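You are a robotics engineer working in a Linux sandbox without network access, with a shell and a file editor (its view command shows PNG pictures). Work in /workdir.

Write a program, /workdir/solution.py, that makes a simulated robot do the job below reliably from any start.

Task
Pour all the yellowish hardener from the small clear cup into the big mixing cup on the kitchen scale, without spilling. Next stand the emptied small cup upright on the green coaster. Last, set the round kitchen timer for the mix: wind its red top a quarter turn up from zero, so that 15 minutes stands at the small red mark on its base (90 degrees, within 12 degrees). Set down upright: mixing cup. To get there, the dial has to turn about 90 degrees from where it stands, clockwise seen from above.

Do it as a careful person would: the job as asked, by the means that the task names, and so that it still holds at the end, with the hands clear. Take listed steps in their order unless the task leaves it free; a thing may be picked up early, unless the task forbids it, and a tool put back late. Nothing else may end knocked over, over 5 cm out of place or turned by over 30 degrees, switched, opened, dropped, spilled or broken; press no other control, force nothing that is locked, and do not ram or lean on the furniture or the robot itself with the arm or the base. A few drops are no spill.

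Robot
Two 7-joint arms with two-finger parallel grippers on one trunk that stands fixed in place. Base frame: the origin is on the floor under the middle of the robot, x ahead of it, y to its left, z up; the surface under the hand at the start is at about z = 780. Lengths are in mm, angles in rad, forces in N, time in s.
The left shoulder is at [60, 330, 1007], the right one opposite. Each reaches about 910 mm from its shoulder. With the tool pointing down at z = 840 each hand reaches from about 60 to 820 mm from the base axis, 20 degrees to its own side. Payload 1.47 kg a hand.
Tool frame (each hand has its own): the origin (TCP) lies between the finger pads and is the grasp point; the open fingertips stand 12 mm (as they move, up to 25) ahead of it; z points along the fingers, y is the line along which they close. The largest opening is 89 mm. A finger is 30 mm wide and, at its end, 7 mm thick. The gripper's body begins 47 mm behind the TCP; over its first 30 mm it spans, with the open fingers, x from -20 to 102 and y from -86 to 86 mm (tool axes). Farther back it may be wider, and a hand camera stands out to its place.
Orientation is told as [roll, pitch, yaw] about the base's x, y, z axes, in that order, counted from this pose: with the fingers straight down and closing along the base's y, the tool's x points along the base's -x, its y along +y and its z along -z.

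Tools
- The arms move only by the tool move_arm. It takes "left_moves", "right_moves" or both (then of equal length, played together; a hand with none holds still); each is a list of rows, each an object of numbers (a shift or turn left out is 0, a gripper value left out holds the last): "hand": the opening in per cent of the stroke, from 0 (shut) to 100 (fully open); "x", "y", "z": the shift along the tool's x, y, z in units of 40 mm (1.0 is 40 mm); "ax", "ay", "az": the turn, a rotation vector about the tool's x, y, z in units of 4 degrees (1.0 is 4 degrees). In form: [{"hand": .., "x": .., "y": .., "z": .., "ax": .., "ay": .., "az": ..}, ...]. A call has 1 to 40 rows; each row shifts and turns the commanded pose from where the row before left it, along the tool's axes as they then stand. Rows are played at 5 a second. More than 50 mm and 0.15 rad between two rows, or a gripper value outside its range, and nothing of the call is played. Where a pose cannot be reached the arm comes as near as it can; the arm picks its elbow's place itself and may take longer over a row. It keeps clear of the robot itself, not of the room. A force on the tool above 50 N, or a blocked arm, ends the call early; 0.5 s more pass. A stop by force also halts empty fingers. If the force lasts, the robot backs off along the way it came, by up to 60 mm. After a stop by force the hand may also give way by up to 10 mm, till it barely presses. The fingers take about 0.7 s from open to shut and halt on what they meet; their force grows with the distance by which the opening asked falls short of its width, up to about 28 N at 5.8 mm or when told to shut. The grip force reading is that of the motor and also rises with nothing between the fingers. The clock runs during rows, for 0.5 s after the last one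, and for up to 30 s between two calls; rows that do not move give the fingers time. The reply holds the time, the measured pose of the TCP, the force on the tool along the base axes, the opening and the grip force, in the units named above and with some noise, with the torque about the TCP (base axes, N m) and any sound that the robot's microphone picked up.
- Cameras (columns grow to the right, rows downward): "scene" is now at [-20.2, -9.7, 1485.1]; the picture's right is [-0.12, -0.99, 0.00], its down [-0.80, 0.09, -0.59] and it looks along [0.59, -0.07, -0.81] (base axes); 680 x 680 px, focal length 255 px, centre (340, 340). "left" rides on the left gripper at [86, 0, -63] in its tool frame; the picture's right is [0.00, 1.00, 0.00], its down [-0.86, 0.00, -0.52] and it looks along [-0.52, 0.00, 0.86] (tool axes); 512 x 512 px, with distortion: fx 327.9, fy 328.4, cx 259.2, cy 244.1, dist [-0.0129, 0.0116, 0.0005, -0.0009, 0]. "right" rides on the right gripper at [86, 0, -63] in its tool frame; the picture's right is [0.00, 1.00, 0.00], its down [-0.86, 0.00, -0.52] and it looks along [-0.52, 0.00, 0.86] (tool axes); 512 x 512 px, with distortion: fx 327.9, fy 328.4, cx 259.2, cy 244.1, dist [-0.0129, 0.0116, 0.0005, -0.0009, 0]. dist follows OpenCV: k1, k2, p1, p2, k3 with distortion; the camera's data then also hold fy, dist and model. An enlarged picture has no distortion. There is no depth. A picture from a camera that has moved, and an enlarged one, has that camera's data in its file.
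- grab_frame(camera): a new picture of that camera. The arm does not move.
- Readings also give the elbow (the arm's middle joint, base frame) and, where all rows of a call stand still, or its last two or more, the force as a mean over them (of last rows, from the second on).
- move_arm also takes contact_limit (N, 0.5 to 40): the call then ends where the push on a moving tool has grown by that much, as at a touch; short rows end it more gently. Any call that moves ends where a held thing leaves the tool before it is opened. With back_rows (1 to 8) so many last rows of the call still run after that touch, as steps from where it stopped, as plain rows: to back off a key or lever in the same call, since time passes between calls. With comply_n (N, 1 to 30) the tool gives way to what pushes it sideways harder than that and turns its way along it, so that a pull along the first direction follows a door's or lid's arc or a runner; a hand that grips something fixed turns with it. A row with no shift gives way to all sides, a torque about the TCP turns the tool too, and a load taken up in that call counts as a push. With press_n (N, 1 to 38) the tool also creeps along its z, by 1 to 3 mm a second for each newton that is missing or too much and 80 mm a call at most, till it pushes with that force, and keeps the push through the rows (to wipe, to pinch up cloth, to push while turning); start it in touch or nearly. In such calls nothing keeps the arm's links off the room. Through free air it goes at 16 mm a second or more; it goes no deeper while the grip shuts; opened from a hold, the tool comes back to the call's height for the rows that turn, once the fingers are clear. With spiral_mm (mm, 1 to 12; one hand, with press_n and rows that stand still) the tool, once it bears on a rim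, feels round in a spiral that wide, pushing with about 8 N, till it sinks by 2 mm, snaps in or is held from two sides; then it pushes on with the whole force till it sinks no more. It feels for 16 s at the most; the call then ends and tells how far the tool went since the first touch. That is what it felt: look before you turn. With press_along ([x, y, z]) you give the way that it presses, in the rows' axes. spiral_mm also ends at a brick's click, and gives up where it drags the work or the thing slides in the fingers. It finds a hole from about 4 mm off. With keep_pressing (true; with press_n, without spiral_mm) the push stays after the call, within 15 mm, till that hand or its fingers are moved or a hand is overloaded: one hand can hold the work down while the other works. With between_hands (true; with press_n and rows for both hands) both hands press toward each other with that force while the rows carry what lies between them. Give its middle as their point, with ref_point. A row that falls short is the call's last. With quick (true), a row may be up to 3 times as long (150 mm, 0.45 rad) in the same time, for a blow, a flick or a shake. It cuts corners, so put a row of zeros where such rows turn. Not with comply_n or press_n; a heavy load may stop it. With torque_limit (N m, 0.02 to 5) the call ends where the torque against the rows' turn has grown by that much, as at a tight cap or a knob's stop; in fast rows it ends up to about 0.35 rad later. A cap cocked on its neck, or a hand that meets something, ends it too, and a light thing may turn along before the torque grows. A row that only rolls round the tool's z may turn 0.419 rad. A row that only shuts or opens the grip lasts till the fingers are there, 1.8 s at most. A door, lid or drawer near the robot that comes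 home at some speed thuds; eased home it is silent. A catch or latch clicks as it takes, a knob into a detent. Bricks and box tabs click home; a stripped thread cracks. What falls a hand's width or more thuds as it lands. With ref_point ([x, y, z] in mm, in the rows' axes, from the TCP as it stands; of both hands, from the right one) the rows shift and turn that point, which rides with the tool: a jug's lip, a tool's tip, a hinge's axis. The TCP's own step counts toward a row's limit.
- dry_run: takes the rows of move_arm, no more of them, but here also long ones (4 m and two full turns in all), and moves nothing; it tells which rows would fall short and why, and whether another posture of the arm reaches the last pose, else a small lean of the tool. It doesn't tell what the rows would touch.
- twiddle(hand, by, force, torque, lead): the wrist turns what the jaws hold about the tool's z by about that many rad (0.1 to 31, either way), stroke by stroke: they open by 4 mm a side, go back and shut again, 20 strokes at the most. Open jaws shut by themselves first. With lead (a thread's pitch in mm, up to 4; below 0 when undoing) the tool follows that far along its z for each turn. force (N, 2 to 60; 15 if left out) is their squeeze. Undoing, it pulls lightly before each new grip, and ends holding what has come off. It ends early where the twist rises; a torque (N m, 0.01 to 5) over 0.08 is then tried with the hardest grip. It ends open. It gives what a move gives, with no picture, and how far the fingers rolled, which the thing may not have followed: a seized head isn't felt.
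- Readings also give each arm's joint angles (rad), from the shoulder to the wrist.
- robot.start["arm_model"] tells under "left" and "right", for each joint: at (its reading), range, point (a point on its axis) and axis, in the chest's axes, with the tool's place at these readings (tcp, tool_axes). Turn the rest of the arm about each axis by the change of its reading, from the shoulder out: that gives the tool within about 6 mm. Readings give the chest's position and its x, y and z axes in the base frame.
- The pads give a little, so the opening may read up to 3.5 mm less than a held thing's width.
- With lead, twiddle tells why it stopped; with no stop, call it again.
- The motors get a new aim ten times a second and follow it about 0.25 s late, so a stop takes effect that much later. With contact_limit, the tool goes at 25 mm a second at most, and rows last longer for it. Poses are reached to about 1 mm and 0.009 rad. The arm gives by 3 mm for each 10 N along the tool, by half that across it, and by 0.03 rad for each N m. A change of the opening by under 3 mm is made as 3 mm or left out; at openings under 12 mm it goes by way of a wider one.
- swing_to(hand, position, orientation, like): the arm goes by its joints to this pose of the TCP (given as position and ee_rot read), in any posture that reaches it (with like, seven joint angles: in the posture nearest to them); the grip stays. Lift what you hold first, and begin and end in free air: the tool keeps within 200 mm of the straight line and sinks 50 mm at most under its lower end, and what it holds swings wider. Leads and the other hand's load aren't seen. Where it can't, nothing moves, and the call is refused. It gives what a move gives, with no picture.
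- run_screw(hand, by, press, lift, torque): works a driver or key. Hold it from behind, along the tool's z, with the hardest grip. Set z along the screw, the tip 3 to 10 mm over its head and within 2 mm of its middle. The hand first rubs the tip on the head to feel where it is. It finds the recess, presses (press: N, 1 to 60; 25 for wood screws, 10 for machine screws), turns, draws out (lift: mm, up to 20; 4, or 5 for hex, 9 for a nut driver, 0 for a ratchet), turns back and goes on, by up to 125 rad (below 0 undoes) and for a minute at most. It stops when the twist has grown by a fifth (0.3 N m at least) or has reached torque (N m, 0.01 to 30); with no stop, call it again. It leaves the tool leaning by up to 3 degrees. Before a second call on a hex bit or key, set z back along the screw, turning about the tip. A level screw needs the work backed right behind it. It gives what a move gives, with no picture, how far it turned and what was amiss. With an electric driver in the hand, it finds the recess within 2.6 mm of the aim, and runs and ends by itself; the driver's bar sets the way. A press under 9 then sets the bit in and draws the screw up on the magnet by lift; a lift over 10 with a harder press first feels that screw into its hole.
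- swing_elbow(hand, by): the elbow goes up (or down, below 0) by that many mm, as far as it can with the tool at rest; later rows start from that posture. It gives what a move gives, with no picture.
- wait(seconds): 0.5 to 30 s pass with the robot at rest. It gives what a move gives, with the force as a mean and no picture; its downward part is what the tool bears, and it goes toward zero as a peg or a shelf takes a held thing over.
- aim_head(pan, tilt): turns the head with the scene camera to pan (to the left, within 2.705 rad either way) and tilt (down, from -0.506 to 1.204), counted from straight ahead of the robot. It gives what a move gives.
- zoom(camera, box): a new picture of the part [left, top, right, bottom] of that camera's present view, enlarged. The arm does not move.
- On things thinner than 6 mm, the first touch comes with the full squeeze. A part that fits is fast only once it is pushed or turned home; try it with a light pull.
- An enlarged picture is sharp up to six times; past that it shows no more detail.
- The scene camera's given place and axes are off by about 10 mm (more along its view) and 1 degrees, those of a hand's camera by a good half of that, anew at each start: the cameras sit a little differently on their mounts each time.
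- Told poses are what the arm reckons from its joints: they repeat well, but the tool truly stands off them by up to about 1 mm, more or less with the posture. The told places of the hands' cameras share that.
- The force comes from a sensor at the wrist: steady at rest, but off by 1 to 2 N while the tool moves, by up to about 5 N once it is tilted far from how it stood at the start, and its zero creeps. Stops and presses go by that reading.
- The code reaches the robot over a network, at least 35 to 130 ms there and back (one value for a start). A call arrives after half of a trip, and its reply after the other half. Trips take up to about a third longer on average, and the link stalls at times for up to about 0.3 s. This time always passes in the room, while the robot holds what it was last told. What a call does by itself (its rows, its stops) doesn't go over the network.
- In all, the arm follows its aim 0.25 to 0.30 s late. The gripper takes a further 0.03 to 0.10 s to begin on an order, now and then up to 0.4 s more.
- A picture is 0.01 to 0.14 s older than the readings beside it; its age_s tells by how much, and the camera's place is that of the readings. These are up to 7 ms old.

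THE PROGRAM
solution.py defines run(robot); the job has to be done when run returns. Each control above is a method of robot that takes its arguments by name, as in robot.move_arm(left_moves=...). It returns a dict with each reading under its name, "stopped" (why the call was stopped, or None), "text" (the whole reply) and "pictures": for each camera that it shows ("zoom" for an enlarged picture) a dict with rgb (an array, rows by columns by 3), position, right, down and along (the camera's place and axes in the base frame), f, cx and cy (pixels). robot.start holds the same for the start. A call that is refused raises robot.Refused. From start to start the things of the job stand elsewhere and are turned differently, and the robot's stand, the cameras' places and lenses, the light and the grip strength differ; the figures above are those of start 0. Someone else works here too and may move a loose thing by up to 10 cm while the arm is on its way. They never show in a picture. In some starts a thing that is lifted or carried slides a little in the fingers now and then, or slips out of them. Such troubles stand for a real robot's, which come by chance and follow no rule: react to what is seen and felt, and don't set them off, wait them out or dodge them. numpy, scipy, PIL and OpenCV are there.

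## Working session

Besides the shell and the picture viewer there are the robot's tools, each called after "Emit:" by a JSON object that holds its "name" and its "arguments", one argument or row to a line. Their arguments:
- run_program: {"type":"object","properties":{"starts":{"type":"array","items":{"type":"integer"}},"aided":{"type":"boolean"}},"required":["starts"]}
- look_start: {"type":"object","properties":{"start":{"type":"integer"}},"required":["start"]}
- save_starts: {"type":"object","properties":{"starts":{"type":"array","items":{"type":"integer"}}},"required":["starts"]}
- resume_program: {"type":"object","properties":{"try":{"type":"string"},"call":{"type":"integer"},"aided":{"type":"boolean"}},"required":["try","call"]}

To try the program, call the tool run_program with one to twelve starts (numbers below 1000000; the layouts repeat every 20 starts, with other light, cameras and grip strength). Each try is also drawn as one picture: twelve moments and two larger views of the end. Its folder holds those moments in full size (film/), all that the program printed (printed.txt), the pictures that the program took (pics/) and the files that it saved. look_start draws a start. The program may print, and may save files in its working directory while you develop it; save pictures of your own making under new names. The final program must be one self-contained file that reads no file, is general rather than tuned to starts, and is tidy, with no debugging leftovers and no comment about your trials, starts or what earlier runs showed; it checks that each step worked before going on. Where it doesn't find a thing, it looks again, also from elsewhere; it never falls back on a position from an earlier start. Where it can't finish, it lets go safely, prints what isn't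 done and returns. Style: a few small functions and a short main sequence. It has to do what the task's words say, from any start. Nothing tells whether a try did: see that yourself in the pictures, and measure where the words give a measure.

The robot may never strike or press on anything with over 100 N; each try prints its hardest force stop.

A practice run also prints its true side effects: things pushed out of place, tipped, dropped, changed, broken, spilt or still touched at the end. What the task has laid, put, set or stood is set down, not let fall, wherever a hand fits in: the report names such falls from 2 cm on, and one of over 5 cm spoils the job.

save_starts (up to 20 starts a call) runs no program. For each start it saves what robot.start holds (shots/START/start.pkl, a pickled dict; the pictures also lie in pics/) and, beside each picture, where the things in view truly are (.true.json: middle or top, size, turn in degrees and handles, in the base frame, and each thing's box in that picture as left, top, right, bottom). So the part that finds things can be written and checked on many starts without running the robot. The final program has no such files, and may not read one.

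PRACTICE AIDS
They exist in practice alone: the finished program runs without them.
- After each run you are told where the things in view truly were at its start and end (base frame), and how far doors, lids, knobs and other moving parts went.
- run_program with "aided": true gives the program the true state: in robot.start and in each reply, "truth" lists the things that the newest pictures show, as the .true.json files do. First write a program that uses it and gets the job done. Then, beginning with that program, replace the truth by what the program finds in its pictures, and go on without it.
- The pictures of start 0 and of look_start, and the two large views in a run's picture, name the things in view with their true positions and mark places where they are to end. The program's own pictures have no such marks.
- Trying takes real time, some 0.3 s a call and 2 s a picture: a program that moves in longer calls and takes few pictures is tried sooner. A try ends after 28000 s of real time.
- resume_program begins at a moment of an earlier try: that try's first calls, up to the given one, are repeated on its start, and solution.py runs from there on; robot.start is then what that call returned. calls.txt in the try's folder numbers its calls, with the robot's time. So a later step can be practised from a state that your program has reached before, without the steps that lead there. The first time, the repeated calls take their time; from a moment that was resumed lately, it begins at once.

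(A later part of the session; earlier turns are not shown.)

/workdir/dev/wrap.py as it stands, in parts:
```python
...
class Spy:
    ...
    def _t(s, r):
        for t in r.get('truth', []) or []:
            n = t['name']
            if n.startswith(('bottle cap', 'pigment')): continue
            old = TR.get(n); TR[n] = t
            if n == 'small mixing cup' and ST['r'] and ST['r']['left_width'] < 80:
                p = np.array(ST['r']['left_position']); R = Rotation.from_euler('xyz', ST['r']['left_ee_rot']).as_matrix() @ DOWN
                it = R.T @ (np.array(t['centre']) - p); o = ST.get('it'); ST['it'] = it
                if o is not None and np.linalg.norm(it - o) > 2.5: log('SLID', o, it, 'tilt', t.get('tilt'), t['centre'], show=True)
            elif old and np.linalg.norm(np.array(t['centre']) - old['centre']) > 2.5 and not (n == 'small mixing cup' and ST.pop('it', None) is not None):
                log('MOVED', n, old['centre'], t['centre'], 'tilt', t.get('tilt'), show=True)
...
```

Emit:
{"name": "run_program", "arguments": {
  "starts": [0,3,5,6,7,9,10,11],
  "aided": true
}}

```text
start 0: the program ran to its end; ended at 188 s after 164 calls; force stops 0; side effects: none; picture: runs/014_start0/film.png
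truly, at the start (base frame, mm): small mixing cup middle [294.0, 117.0, 825.0], turned -168.0 degrees; mixing cup middle [799.0, 135.0, 882.0], turned 75.0 degrees; resin coaster middle [267.0, -35.0, 784.0], turned 167.0 degrees; dial middle [261.0, -160.0, 828.0], turned to 0.0 degrees (shut 0.0, open 355.0)
truly, at the end (base frame, mm): small mixing cup middle [268.0, -34.0, 834.0], turned -173.0 degrees; mixing cup middle [799.0, 135.0, 882.0], turned 75.0 degrees; resin coaster middle [267.0, -35.0, 784.0], turned 167.0 degrees; dial middle [261.0, -159.0, 828.0], turned to 87.4 degrees (shut 0.0, open 355.0); kitchen timer middle [261.0, -159.0, 797.0], turned 57.0 degrees; glove box middle [597.0, -156.0, 812.0], turned -98.0 degrees; masking tape middle [640.0, 530.0, 796.0], turned -90.0 degrees; funnel middle [650.0, 390.0, 846.0], turned 110.0 degrees
truly, parts that move: dial turns from 0 (shut) to 355 (open) degrees: 0 at the start, 0 to 91.4 on the way, 87.4 at the end; power key slides from 0 (shut) to 2 (open) mm: -0 at the start, -0 to -0 on the way, -0 at the end; tare key slides from 0 (shut) to 2 (open) mm: -0 at the start, -0 to -0 on the way, -0 at the end
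 94 112.2 SURVEY timer None err None mount [0.0, 0.0, 0.0] [0.0, 0.0, 0.0] dial 0.0
143 166.9 SURVEY timer None err None mount [-4.4, 2.7, 13.5] [0.6, 0.3, 0.3] dial 89.5
164 187.6 END

start 3: the program ran to its end; ended at 274 s after 275 calls; force stops 0; side effects: timer was pushed out of place; picture: runs/014_start3/film.png
truly, at the start (base frame, mm): small mixing cup middle [452.0, 260.0, 825.0], turned -3.0 degrees; mixing cup middle [849.0, 135.0, 882.0], turned 75.0 degrees; resin coaster middle [302.0, 238.0, 784.0], turned 98.0 degrees; dial middle [342.0, -302.0, 828.0], turned to 0.0 degrees (shut 0.0, open 355.0)
truly, at the end (base frame, mm): small mixing cup middle [300.0, 240.0, 834.0], turned -35.0 degrees; mixing cup middle [849.0, 135.0, 882.0], turned 75.0 degrees; resin coaster middle [302.0, 238.0, 784.0], turned 98.0 degrees; dial middle [435.0, -308.0, 828.0], turned to 1.0 degrees (shut 0.0, open 355.0); kitchen timer middle [435.0, -308.0, 797.0], turned 107.0 degrees; glove box middle [647.0, -156.0, 812.0], turned -98.0 degrees; latex glove middle [609.0, -644.0, 853.0]; masking tape middle [690.0, 530.0, 796.0], turned -90.0 degrees; funnel middle [700.0, 390.0, 846.0], turned 110.0 degrees; glove box middle [623.0, -681.0, 813.0], turned -84.0 degrees
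truly, parts that move: dial turns from 0 (shut) to 355 (open) degrees: 0 at the start, 0 to 1.4 on the way, 1 at the end; power key slides from 0 (shut) to 2 (open) mm: -0 at the start, -0 to -0 on the way, -0 at the end; tare key slides from 0 (shut) to 2 (open) mm: -0 at the start, -0 to -0 on the way, -0 at the end
 95 107.3 SURVEY timer None err None mount [0.0, 0.0, 0.0] [0.0, 0.0, 0.0] dial 0.0
102 117.1 MOVED latex glove [609.0, -644.0, 853.0] [619.0, -672.0, 846.0] tilt None
103 117.1 MOVED latex glove [619.0, -672.0, 846.0] [609.0, -644.0, 853.0] tilt None
103 117.1 MOVED latex glove [609.0, -644.0, 853.0] [619.0, -672.0, 846.0] tilt None
105 119.4 MOVED latex glove [619.0, -672.0, 846.0] [609.0, -644.0, 853.0] tilt None
105 119.4 MOVED latex glove [609.0, -644.0, 853.0] [619.0, -672.0, 846.0] tilt None
106 119.4 MOVED latex glove [619.0, -672.0, 846.0] [609.0, -644.0, 853.0] tilt None
~~~~~~^^^^^^^^^^^^
  File "solution.py", line 604, in wind_timer
    raise Trouble('the timer could not be set')
<run_path>.Trouble: the timer could not be set

start 5: the program ran to its end; ended at 303 s after 287 calls; force stops 0; side effects: none; picture: runs/014_start5/film.png
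truly, at the start (base frame, mm): small mixing cup middle [423.0, 158.0, 825.0], turned -161.0 degrees; mixing cup middle [799.0, 85.0, 882.0], turned 75.0 degrees; resin coaster middle [234.0, 184.0, 784.0], turned 180.0 degrees; dial middle [283.0, -405.0, 828.0], turned to 0.0 degrees (shut 0.0, open 355.0)
truly, at the end (base frame, mm): small mixing cup middle [236.0, 188.0, 834.0], turned 169.0 degrees; mixing cup middle [799.0, 85.0, 882.0], turned 75.0 degrees; resin coaster middle [234.0, 184.0, 784.0], turned -180.0 degrees; dial middle [284.0, -405.0, 828.0], turned to 72.5 degrees (shut 0.0, open 355.0); kitchen timer middle [284.0, -405.0, 797.0], turned 48.0 degrees; glove box middle [597.0, -206.0, 812.0], turned -98.0 degrees; masking tape middle [640.0, 480.0, 796.0], turned -90.0 degrees; funnel middle [650.0, 340.0, 846.0], turned 110.0 degrees; glove box middle [573.0, -731.0, 813.0], turned -84.0 degrees
truly, parts that move: dial turns from 0 (shut) to 355 (open) degrees: 0 at the start, 0 to 89.3 on the way, 72.5 at the end; power key slides from 0 (shut) to 2 (open) mm: -0 at the start, -0 to -0 on the way, -0 at the end; tare key slides from 0 (shut) to 2 (open) mm: -0 at the start, -0 to -0 on the way, -0 at the end
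 41  35.9 REFUSED swing_to it found no way there; nothing moved
 43  38.6 REFUSED swing_to it found no way there; nothing moved
 51  56.4 SLID [-4.7, 0.1, 15.8] [-1.5, 1.2, 13.9] tilt 89 [800.0, 133.0, 1064.0]
 85 110.0 MOVED latex glove [559.0, -694.0, 853.0] [569.0, -722.0, 846.0] tilt None
 85 110.0 MOVED glove box [597.0, -206.0, 812.0] [573.0, -731.0, 813.0] tilt 0
 86 110.0 MOVED glove box [573.0, -731.0, 813.0] [597.0, -206.0, 812.0] tilt 0
 86 110.0 MOVED latex glove [569.0, -722.0, 846.0] [559.0, -694.0, 853.0] tilt None
~~~~~~^^^^^^^^^^^^
  File "solution.py", line 604, in wind_timer
    raise Trouble('the timer could not be set')
<run_path>.Trouble: the timer could not be set

start 6: the program ran to its end; ended at 361 s after 330 calls; force stops 0; side effects: none; picture: runs/014_start6/film.png
truly, at the start (base frame, mm): small mixing cup middle [267.0, 199.0, 825.0], turned -33.0 degrees; mixing cup middle [799.0, 185.0, 882.0], turned 75.0 degrees; resin coaster middle [312.0, 54.0, 784.0], turned 168.0 degrees; dial middle [340.0, -153.0, 828.0], turned to 0.0 degrees (shut 0.0, open 355.0); kitchen timer middle [340.0, -153.0, 797.0], turned -154.0 degrees
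truly, at the end (base frame, mm): small mixing cup middle [313.0, 61.0, 834.0], turned -27.0 degrees; mixing cup middle [799.0, 185.0, 882.0], turned 75.0 degrees; resin coaster middle [312.0, 51.0, 784.0], turned 168.0 degrees; dial middle [341.0, -153.0, 828.0], turned to 67.2 degrees (shut 0.0, open 355.0); kitchen timer middle [341.0, -153.0, 797.0], turned -156.0 degrees; glove box middle [597.0, -106.0, 812.0], turned -98.0 degrees; funnel middle [650.0, 440.0, 846.0], turned 110.0 degrees; masking tape middle [640.0, 580.0, 796.0], turned -90.0 degrees
truly, parts that move: dial turns from 0 (shut) to 355 (open) degrees: 0 at the start, 0 to 89.7 on the way, 67.2 at the end; power key slides from 0 (shut) to 2 (open) mm: -0 at the start, -0 to -0 on the way, -0 at the end; tare key slides from 0 (shut) to 2 (open) mm: -0 at the start, -0 to -0 on the way, -0 at the end
 48  48.5 SLID [-5.2, 0.0, 15.8] [-2.1, 0.9, 15.2] tilt 39 [792.0, 251.0, 1055.0]
 59  82.5 SLID [-2.2, 0.6, 14.7] [3.0, 0.3, 12.7] tilt 7 [533.0, 237.0, 1041.0]
 75  99.7 MOVED resin coaster [312.0, 54.0, 784.0] [312.0, 51.0, 784.0] tilt 0
110 144.8 SEE timer 130 None score 0.49 err None 0.1s
130 161.9 SURVEY timer None err None mount [-3.9, 3.0, 10.6] [0.4, 0.2, 0.2] dial 87.1
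135 170.3 SEE timer 130 None score 0.49 err None 0.1s
155 185.7 SURVEY timer None err None mount [-3.9, 3.0, 10.6] [0.4, 0.2, 0.2] dial 84.8
~~~~~~^^^^^^^^^^^^
  File "solution.py", line 604, in wind_timer
    raise Trouble('the timer could not be set')
<run_path>.Trouble: the timer could not be set

start 7: the program ran to its end; ended at 341 s after 316 calls; force stops 0; side effects: none; picture: runs/014_start7/film.png
truly, at the start (base frame, mm): small mixing cup middle [223.0, 207.0, 825.0], turned -1.0 degrees; mixing cup middle [799.0, 135.0, 882.0], turned 75.0 degrees; resin coaster middle [255.0, -90.0, 784.0], turned -40.0 degrees; dial middle [393.0, -126.0, 828.0], turned to 0.0 degrees (shut 0.0, open 355.0)
truly, at the end (base frame, mm): small mixing cup middle [255.0, -92.0, 834.0], turned -7.0 degrees; mixing cup middle [799.0, 135.0, 882.0], turned 75.0 degrees; resin coaster middle [254.0, -93.0, 784.0], turned -40.0 degrees; dial middle [394.0, -125.0, 828.0], turned to 73.3 degrees (shut 0.0, open 355.0); kitchen timer middle [394.0, -125.0, 797.0], turned -17.0 degrees; glove box middle [597.0, -156.0, 812.0], turned -98.0 degrees; masking tape middle [640.0, 530.0, 796.0], turned -90.0 degrees; funnel middle [650.0, 390.0, 846.0], turned 110.0 degrees
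truly, parts that move: dial turns from 0 (shut) to 355 (open) degrees: 0 at the start, 0 to 91.3 on the way, 73.3 at the end; power key slides from 0 (shut) to 2 (open) mm: -0 at the start, -0 to -0 on the way, -0 at the end; tare key slides from 0 (shut) to 2 (open) mm: -0 at the start, -0 to -0 on the way, -0 at the end
 52  58.4 SLID [-3.4, 0.7, 15.9] [2.6, 0.2, 13.7] tilt 120 [799.0, 153.0, 1081.0]
 65  83.7 SLID [2.1, 0.8, 13.6] [8.7, 0.7, 10.2] tilt 7 [282.0, -22.0, 946.0]
 68  86.5 SLID [9.0, -0.6, 10.7] [13.9, -0.0, 9.2] tilt 11 [256.0, -89.0, 860.0]
 74  96.4 MOVED resin coaster [255.0, -90.0, 784.0] [254.0, -93.0, 784.0] tilt 0
the cup does not stand on the coaster
156 183.1 SURVEY timer None err None mount [-2.4, -2.4, 8.1] [0.1, 0.1, 0.1] dial 89.0
176 202.7 SURVEY timer None err None mount [-2.4, -2.4, 8.1] [0.1, 0.1, 0.1] dial 87.1
196 222.3 SURVEY timer None err None mount [-2.4, -2.4, 8.1] [0.1, 0.1, 0.1] dial 85.1
~~~~~~^^^^^^^^^^^^
  File "solution.py", line 604, in wind_timer
    raise Trouble('the timer could not be set')
<run_path>.Trouble: the timer could not be set

start 9: the program ran to its end; ended at 294 s after 289 calls; force stops 0; side effects: none; picture: runs/014_start9/film.png
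truly, at the start (base frame, mm): small mixing cup middle [313.0, 132.0, 825.0], turned -83.0 degrees; mixing cup middle [849.0, 85.0, 882.0], turned 75.0 degrees; resin coaster middle [311.0, -31.0, 784.0], turned -14.0 degrees; dial middle [487.0, -282.0, 828.0], turned to 0.0 degrees (shut 0.0, open 355.0)
truly, at the end (base frame, mm): small mixing cup middle [311.0, -29.0, 834.0], turned -87.0 degrees; mixing cup middle [849.0, 85.0, 882.0], turned 75.0 degrees; resin coaster middle [311.0, -31.0, 784.0], turned -14.0 degrees; dial middle [489.0, -281.0, 828.0], turned to 87.4 degrees (shut 0.0, open 355.0); kitchen timer middle [489.0, -281.0, 797.0], turned 17.0 degrees; glove box middle [647.0, -206.0, 812.0], turned -97.0 degrees; masking tape middle [690.0, 480.0, 796.0], turned -90.0 degrees; funnel middle [700.0, 340.0, 846.0], turned 110.0 degrees
truly, parts that move: dial turns from 0 (shut) to 355 (open) degrees: 0 at the start, 0 to 90 on the way, 87.4 at the end; power key slides from 0 (shut) to 2 (open) mm: -0 at the start, -0 to -0 on the way, -0 at the end; tare key slides from 0 (shut) to 2 (open) mm: -0 at the start, -0 to -0 on the way, -0 at the end
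 82  98.1 MOVED latex glove [609.0, -694.0, 853.0] [619.0, -722.0, 846.0] tilt None
 83  98.1 MOVED latex glove [619.0, -722.0, 846.0] [609.0, -694.0, 853.0] tilt None
 83  98.1 MOVED latex glove [609.0, -694.0, 853.0] [619.0, -722.0, 846.0] tilt None
 85 100.4 MOVED latex glove [619.0, -722.0, 846.0] [609.0, -694.0, 853.0] tilt None
 85 100.4 MOVED latex glove [609.0, -694.0, 853.0] [619.0, -722.0, 846.0] tilt None
 86 100.4 MOVED latex glove [619.0, -722.0, 846.0] [609.0, -694.0, 853.0] tilt None
 86 100.4 MOVED latex glove [609.0, -694.0, 853.0] [619.0, -722.0, 846.0] tilt None
~~~~~~^^^^^^^^^^^^
  File "solution.py", line 604, in wind_timer
    raise Trouble('the timer could not be set')
<run_path>.Trouble: the timer could not be set

start 10: the program ran to its end; ended at 146 s after 124 calls; force stops 0; side effects: none; picture: runs/014_start10/film.png
truly, at the start (base frame, mm): small mixing cup middle [435.0, 175.0, 825.0], turned 173.0 degrees; mixing cup middle [799.0, 85.0, 882.0], turned 75.0 degrees; resin coaster middle [291.0, 84.0, 784.0], turned 64.0 degrees; dial middle [400.0, -258.0, 828.0], turned to 0.0 degrees (shut 0.0, open 355.0)
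truly, at the end (base frame, mm): small mixing cup middle [290.0, 85.0, 834.0], turned 141.0 degrees; mixing cup middle [799.0, 85.0, 882.0], turned 75.0 degrees; resin coaster middle [291.0, 84.0, 784.0], turned 64.0 degrees; dial middle [401.0, -258.0, 828.0], turned to 89.4 degrees (shut 0.0, open 355.0); kitchen timer middle [401.0, -258.0, 797.0], turned -66.0 degrees; glove box middle [597.0, -206.0, 812.0], turned -98.0 degrees; masking tape middle [640.0, 480.0, 796.0], turned -90.0 degrees; funnel middle [650.0, 340.0, 846.0], turned 110.0 degrees
truly, parts that move: dial turns from 0 (shut) to 355 (open) degrees: 0 at the start, 0 to 91.8 on the way, 89.4 at the end; power key slides from 0 (shut) to 2 (open) mm: -0 at the start, -0 to -0 on the way, -0 at the end; tare key slides from 0 (shut) to 2 (open) mm: -0 at the start, -0 to -0 on the way, -0 at the end
124 146.3 END

start 11: the program ran to its end; ended at 157 s after 124 calls; force stops 0; side effects: none; picture: runs/014_start11/film.png
truly, at the start (base frame, mm): small mixing cup middle [277.0, 240.0, 825.0], turned -134.0 degrees; mixing cup middle [799.0, 135.0, 882.0], turned 75.0 degrees; resin coaster middle [331.0, 9.0, 784.0], turned -143.0 degrees; dial middle [304.0, -245.0, 828.0], turned to 0.0 degrees (shut 0.0, open 355.0); kitchen timer middle [304.0, -245.0, 797.0], turned -123.0 degrees
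truly, at the end (base frame, mm): small mixing cup middle [330.0, 10.0, 834.0], turned -142.0 degrees; mixing cup middle [799.0, 135.0, 882.0], turned 75.0 degrees; resin coaster middle [331.0, 9.0, 784.0], turned -143.0 degrees; dial middle [305.0, -244.0, 828.0], turned to 89.4 degrees (shut 0.0, open 355.0); kitchen timer middle [305.0, -244.0, 797.0], turned -123.0 degrees; glove box middle [597.0, -156.0, 812.0], turned -98.0 degrees; masking tape middle [640.0, 530.0, 796.0], turned -90.0 degrees; funnel middle [650.0, 390.0, 846.0], turned 110.0 degrees
truly, parts that move: dial turns from 0 (shut) to 355 (open) degrees: 0 at the start, 0 to 91.9 on the way, 89.4 at the end; power key slides from 0 (shut) to 2 (open) mm: -0 at the start, -0 to -0 on the way, -0 at the end; tare key slides from 0 (shut) to 2 (open) mm: -0 at the start, -0 to -0 on the way, -0 at the end
124 157.3 END
```

```bash
cd /workdir; sed -i "s/if n.startswith(('bottle cap', 'pigment')): continue/if n not in ('small mixing cup', 'mixing cup', 'resin coaster', 'dial', 'kitchen timer', 'kitchen scale', 'funnel'): continue/" dev/wrap.py; grep -v -E "glove|bottle" runs/014_start3/log.txt | awk '$1>=72 && $1<=150' | grep -v "swing_to right" | cut -c1-190; grep -h MOVED runs/014_start*/log.txt | grep -v -E "glove|bottle"
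```

```text
 72  90.5 move_arm left [300.5, 320.2, 926.0] w 88.7 g 0.0 F [0.2, -0.2, -0.2] q [-0.88, 0.34, 0.15, 2.38, -2.45, -1.33, 0.36] 
 73  92.0 swing_to left [301.1, 275.9, 1041.8] w 88.7 g 0.0 F [-0.5, 0.1, -0.3] q [-0.83, -0.28, 0.42, 2.25, -2.54, -1.43, 0.96] 
 74  92.0 SEE small cup 40 [300.5, 238.3, 877.7] score 1.00 err [0.5, -1.7, -1.3] 0.2s
 74  92.0 SEE coaster 40 [301.2, 237.0, 780.8] score 0.75 err [-0.8, -1.0, -8.2] 0.0s
 75  93.8 swing_to left [348.3, 475.7, 1041.2] w 88.7 g 0.0 F [0.3, -0.1, 0.0] q [-1.47, -0.12, 0.51, 2.08, -2.51, -1.28, 1.28] 
 78  94.8 HEAD timer [351.0, -321.0, 830.0] 0.93 err [9.0, -19.0, 0.0]
 80  96.6 SEE timer 130 [343.2, -289.8, 838.2] score 0.95 err [1.2, 12.2, 8.2] 0.1s
 83  98.0 SEE timer 30 [341.9, -286.6, 845.4] score 0.98 err [-0.1, 15.4, 15.4] 0.1s
 86 100.4 SEE timer 30 [356.7, -295.1, 845.6] score 0.94 err [14.7, 6.9, 15.6] 0.0s
 89 102.7 SEE timer 30 [351.1, -312.1, 842.7] score 1.00 err [9.1, -10.1, 12.7] 0.1s
 92 105.0 SEE timer 30 [336.5, -312.1, 840.1] score 0.98 err [-5.5, -10.1, 10.1] 0.0s
 95 107.3 SEE timer 30 [329.5, -302.1, 844.7] score 1.00 err [-12.5, -0.1, 14.7] 0.0s
 95 107.3 SURVEY timer None err None mount [0.0, 0.0, 0.0] [0.0, 0.0, 0.0] dial 0.0
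 98 108.5 HEAD timer [346.0, -323.0, 830.0] 0.43 err [4.0, -21.0, 0.0]
100 115.2 SEE timer 130 [347.1, -313.3, 837.4] score 1.00 err [5.1, -11.3, 7.4] 0.1s
103 117.1 SEE timer 30 [345.0, -315.4, 844.0] score 1.00 err [3.0, -13.4, 14.0] 0.1s
106 119.4 SEE timer 30 [331.8, -311.9, 845.7] score 1.00 err [-10.2, -9.9, 15.7] 0.1s
109 121.7 SEE timer 30 [328.1, -295.9, 849.2] score 1.00 err [-13.9, 6.1, 19.2] 0.1s
112 124.0 SEE timer 30 [346.2, -288.4, 845.1] score 1.00 err [4.2, 13.6, 15.1] 0.0s
115 126.3 SEE timer 30 [355.8, -301.5, 842.8] score 1.00 err [13.8, 0.5, 12.8] 0.1s
115 126.3 SURVEY timer None err None mount [0.0, 0.0, 0.0] [0.0, 0.0, 0.0] dial 0.0
118 127.5 HEAD timer [351.0, -320.0, 830.0] 0.53 err [9.0, -18.0, 0.0]
120 134.1 MOVED dial [342.0, -302.0, 828.0] [435.0, -308.0, 828.0] tilt None
120 134.1 MOVED kitchen timer [342.0, -302.0, 797.0] [435.0, -308.0, 797.0] tilt 0
120 134.1 SEE timer 130 [432.2, -293.3, 845.9] score 0.98 err [-2.8, 14.7, 15.9] 0.1s
123 135.8 SEE timer 30 [434.6, -292.4, 845.1] score 1.00 err [-0.4, 15.6, 15.1] 0.1s
126 138.1 SEE timer 30 [449.7, -300.4, 846.6] score 0.93 err [14.7, 7.6, 16.6] 0.1s
129 140.4 SEE timer 30 [444.4, -317.9, 842.7] score 1.00 err [9.4, -9.9, 12.7] 0.0s
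132 142.7 SEE timer 30 [429.6, -318.2, 840.8] score 1.00 err [-5.4, -10.2, 10.8] 0.1s
135 145.1 SEE timer 30 [422.1, -307.8, 845.1] score 1.00 err [-12.9, 0.2, 15.1] 0.1s
135 145.1 SURVEY timer None err None mount [0.0, 0.0, 0.0] [0.0, 0.0, 0.0] dial 1.0
138 146.3 HEAD timer [441.0, -331.0, 830.0] 0.65 err [6.0, -23.0, 0.0]
140 152.7 SEE timer 130 [436.3, -295.1, 838.2] score 0.96 err [1.3, 12.9, 8.2] 0.1s
143 154.2 SEE timer 30 [435.4, -292.2, 845.1] score 0.99 err [0.4, 15.8, 15.1] 0.1s
146 156.5 SEE timer 30 [449.4, -301.7, 845.3] score 0.94 err [14.4, 6.3, 15.3] 0.1s
149 158.8 SEE timer 30 [443.7, -318.4, 842.8] score 1.00 err [8.7, -10.4, 12.8] 0.1s
120 134.1 MOVED dial [342.0, -302.0, 828.0] [435.0, -308.0, 828.0] tilt None
120 134.1 MOVED kitchen timer [342.0, -302.0, 797.0] [435.0, -308.0, 797.0] tilt 0
 75  99.7 MOVED resin coaster [312.0, 54.0, 784.0] [312.0, 51.0, 784.0] tilt 0
 74  96.4 MOVED resin coaster [255.0, -90.0, 784.0] [254.0, -93.0, 784.0] tilt 0
```

```bash
cd /workdir; for s in 5 6 7; do echo == $s; grep -E "SLID|HOLD|REFUSED|swing_to left|move_arm left" runs/014_start$s/log.txt | awk '$1>=28 && $1<=74' | grep -v "swing_to" | sed 's/ q \[.*//' | cut -c1-120; done
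```

```text
== 5
 28  25.3 move_arm left [419.4, 166.3, 836.3] w 76.0 g 0.0 F [-0.2, -0.1, -0.1]
 29  27.1 move_arm left [419.3, 166.5, 836.9] w 72.0 g 16.5 F [-0.1, -0.3, 0.1]
 30  28.3 move_arm left [419.3, 165.8, 856.8] w 72.0 g 16.0 F [-0.4, -0.2, -1.4]
 31  28.3 HOLD [-12.7, 1.9, -28.8] true [-5.3, 0.5, 14.5] 0
 32  30.3 move_arm left [419.3, 165.6, 936.5] w 72.0 g 16.2 F [-0.3, -0.5, -1.0]
 38  34.1 HOLD [-12.3, 2.1, -28.9] true [-5.0, 0.1, 15.2] 2
 42  38.6 move_arm left [648.7, 164.5, 1067.3] w 71.2 g 13.8 F [-0.1, 0.2, -1.2]
 44  40.2 move_arm left [717.5, 149.9, 1076.5] w 71.2 g 14.4 F [-0.3, -0.3, -1.5]
 46  43.9 HOLD [-12.0, 1.4, -29.1] true [-4.9, 0.4, 15.4] 2
 48  48.0 move_arm left [790.2, 147.1, 1065.2] w 71.2 g 14.8 F [-0.2, -0.1, -1.6]
 49  48.0 HOLD [-12.1, 1.7, -29.8] true [-4.7, 0.1, 15.8] 40
 50  56.4 move_arm left [788.2, 125.5, 1065.3] w 70.8 g 13.3 F [-0.2, -0.2, -0.9]
 51  56.4 SLID [-4.7, 0.1, 15.8] [-1.5, 1.2, 13.9] tilt 89 [800.0, 133.0, 1064.0]
 51  56.4 HOLD [-11.3, 1.5, -35.3] true [-1.5, 1.2, 13.9] 89
 52  60.2 move_arm left [787.7, 104.0, 1081.0] w 70.8 g 12.4 F [-0.4, 0.4, -1.0]
 53  60.2 HOLD [-11.1, 1.3, -34.9] true [-2.0, 0.5, 13.7] 119
 55  69.2 HOLD [-11.1, 1.2, -34.8] true [-1.8, 1.1, 13.6] 119
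 56  77.9 move_arm left [789.9, 139.5, 1080.4] w 70.8 g 12.9 F [-0.2, -0.2, -0.7]
 60  81.7 HOLD [-14.2, 1.9, -32.4] true [-1.0, 0.5, 13.8] 5
 68  88.0 HOLD [-15.5, 1.1, -31.8] true [-2.0, 0.5, 14.1] 5
 70  90.6 move_arm left [240.1, 194.6, 861.3] w 70.8 g 13.0 F [-0.3, 0.1, -0.2]
 71  90.6 HOLD [-15.6, 1.1, -32.1] true [-1.5, -0.2, 14.0] 5
 72  91.7 move_arm left [240.0, 195.8, 854.0] w 70.8 g 12.5 F [-0.3, 0.4, -0.4]
 73  93.3 move_arm left [240.4, 195.5, 844.4] w 70.8 g 12.5 F [-0.4, 0.2, -0.2]
 74  94.8 move_arm left [240.5, 195.5, 844.4] w 88.8 g 0.1 F [-0.4, 0.2, -0.3]
== 6
 28  26.9 move_arm left [267.8, 207.7, 836.5] w 76.0 g 0.1 F [1.6, -0.5, -1.4]
 29  28.7 move_arm left [267.7, 208.1, 837.2] w 72.2 g 18.3 F [1.4, 0.1, -0.5]
 30  30.0 move_arm left [267.6, 207.2, 857.1] w 71.8 g 18.6 F [1.5, -0.6, -2.7]
 31  30.0 HOLD [-13.0, 0.6, -29.0] true [-5.7, 0.5, 14.3] 0
 32  32.1 move_arm left [268.2, 207.8, 936.2] w 71.8 g 18.6 F [1.5, -0.5, -2.8]
 39  37.3 HOLD [-12.1, 0.2, -28.6] true [-5.3, -0.3, 15.2] 0
 45  44.1 HOLD [-12.9, -0.2, -29.9] true [-4.3, 0.0, 15.3] 1
 47  48.5 move_arm left [780.3, 244.9, 1062.9] w 71.0 g 12.0 F [-1.4, 2.4, 0.3]
 48  48.5 SLID [-5.2, 0.0, 15.8] [-2.1, 0.9, 15.2] tilt 39 [792.0, 251.0, 1055.0]
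 48  48.5 HOLD [-14.5, 0.5, -32.2] true [-2.1, 0.9, 15.2] 39
 49  56.8 move_arm left [778.9, 224.9, 1064.5] w 71.0 g 11.8 F [-2.4, 3.1, 1.3]
 50  56.8 HOLD [-13.1, 0.9, -33.7] true [-2.3, 0.4, 14.8] 89
 51  60.7 move_arm left [782.9, 200.8, 1079.6] w 71.0 g 12.0 F [-2.2, 3.5, 0.6]
 52  60.7 HOLD [-12.7, 0.8, -34.0] true [-2.4, 0.4, 14.9] 119
 54  69.8 HOLD [-12.7, 0.9, -33.9] true [-2.2, 0.6, 14.7] 119
 55  77.9 move_arm left [780.6, 236.5, 1080.3] w 71.0 g 11.7 F [-1.1, 1.9, 0.4]
 59  82.5 SLID [-2.2, 0.6, 14.7] [3.0, 0.3, 12.7] tilt 7 [533.0, 237.0, 1041.0]
 59  82.5 HOLD [-16.0, 0.4, -37.4] true [3.0, 0.3, 12.7] 7
 66  88.0 HOLD [-17.2, 1.2, -36.1] true [2.5, 0.5, 13.1] 7
 68  90.6 move_arm left [315.3, 69.2, 856.7] w 69.8 g 11.5 F [1.3, -0.6, -2.1]
 69  90.6 HOLD [-16.9, 0.9, -36.8] true [3.1, 0.3, 12.8] 7
 70  91.8 move_arm left [315.0, 70.2, 850.6] w 69.8 g 11.4 F [1.2, -0.4, -1.8]
 71  93.6 move_arm left [314.7, 70.0, 840.6] w 69.8 g 10.8 F [1.4, -0.7, -1.8]
 72  94.9 move_arm left [314.7, 70.1, 840.6] w 88.9 g 0.0 F [1.5, -0.7, -1.8]
 73  97.8 move_arm left [331.2, 138.6, 921.0] w 88.9 g 0.2 F [1.4, -0.6, -1.7]
== 7
 28  24.8 move_arm left [227.6, 215.8, 834.8] w 76.0 g 0.1 F [0.6, -0.3, -1.3]
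 29  26.6 move_arm left [227.5, 216.0, 835.6] w 71.4 g 15.8 F [0.9, -0.3, 2.6]
 30  27.9 move_arm left [227.9, 214.6, 854.6] w 71.4 g 15.4 F [0.7, -0.3, -2.3]
 31  27.9 HOLD [-12.9, -1.4, -29.5] true [-4.0, 0.3, 14.3] 0
 32  29.9 move_arm left [228.0, 215.3, 935.0] w 71.4 g 15.9 F [0.7, -0.3, -2.5]
 40  35.9 HOLD [-15.6, -0.3, -29.3] true [-2.9, 0.4, 15.1] 2
 45  42.1 HOLD [-15.5, 0.6, -29.2] true [-3.4, -0.0, 15.7] 2
 47  46.5 move_arm left [784.1, 194.9, 1064.9] w 70.7 g 14.3 F [1.5, -2.6, -3.3]
 48  46.5 HOLD [-15.8, 0.5, -29.5] true [-2.6, 0.5, 15.3] 40
 49  54.6 move_arm left [785.0, 173.1, 1064.8] w 70.7 g 13.5 F [2.3, -4.1, -3.8]
 50  54.6 HOLD [-14.7, 1.5, -31.5] true [-3.4, 0.7, 15.9] 89
 51  58.4 move_arm left [785.8, 148.9, 1078.9] w 69.9 g 10.7 F [3.0, -4.4, -4.7]
 52  58.4 SLID [-3.4, 0.7, 15.9] [2.6, 0.2, 13.7] tilt 120 [799.0, 153.0, 1081.0]
 52  58.4 HOLD [-15.2, 0.5, -37.9] true [2.6, 0.2, 13.7] 120
 54  67.4 HOLD [-15.3, 0.5, -38.0] true [2.7, 0.2, 13.8] 120
 55  75.5 move_arm left [785.3, 187.1, 1075.4] w 69.9 g 11.2 F [1.9, -2.5, -2.2]
 59  79.3 HOLD [-17.2, -0.4, -34.8] true [1.8, -0.0, 13.7] 4
 65  83.7 SLID [2.1, 0.8, 13.6] [8.7, 0.7, 10.2] tilt 7 [282.0, -22.0, 946.0]
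 65  83.7 HOLD [-16.9, -1.2, -41.5] true [8.7, 0.7, 10.2] 7
 67  86.5 move_arm left [261.1, -75.0, 852.6] w 68.4 g 7.6 F [0.5, -0.5, -1.3]
 68  86.5 SLID [9.0, -0.6, 10.7] [13.9, -0.0, 9.2] tilt 11 [256.0, -89.0, 860.0]
 68  86.5 HOLD [-19.8, -2.1, -45.0] true [13.9, -0.0, 9.2] 11
 69  88.0 move_arm left [260.7, -72.1, 841.7] w 68.4 g 6.5 F [0.5, -0.8, -1.3]
 70  89.8 move_arm left [260.9, -71.5, 830.3] w 68.4 g 6.5 F [0.5, -0.5, -1.4]
 71  91.2 move_arm left [261.0, -71.5, 830.4] w 88.9 g 0.0 F [0.6, -0.5, -1.4]
 72  94.1 move_arm left [285.2, -5.8, 910.9] w 88.9 g 0.1 F [0.6, -0.5, -1.5]
```

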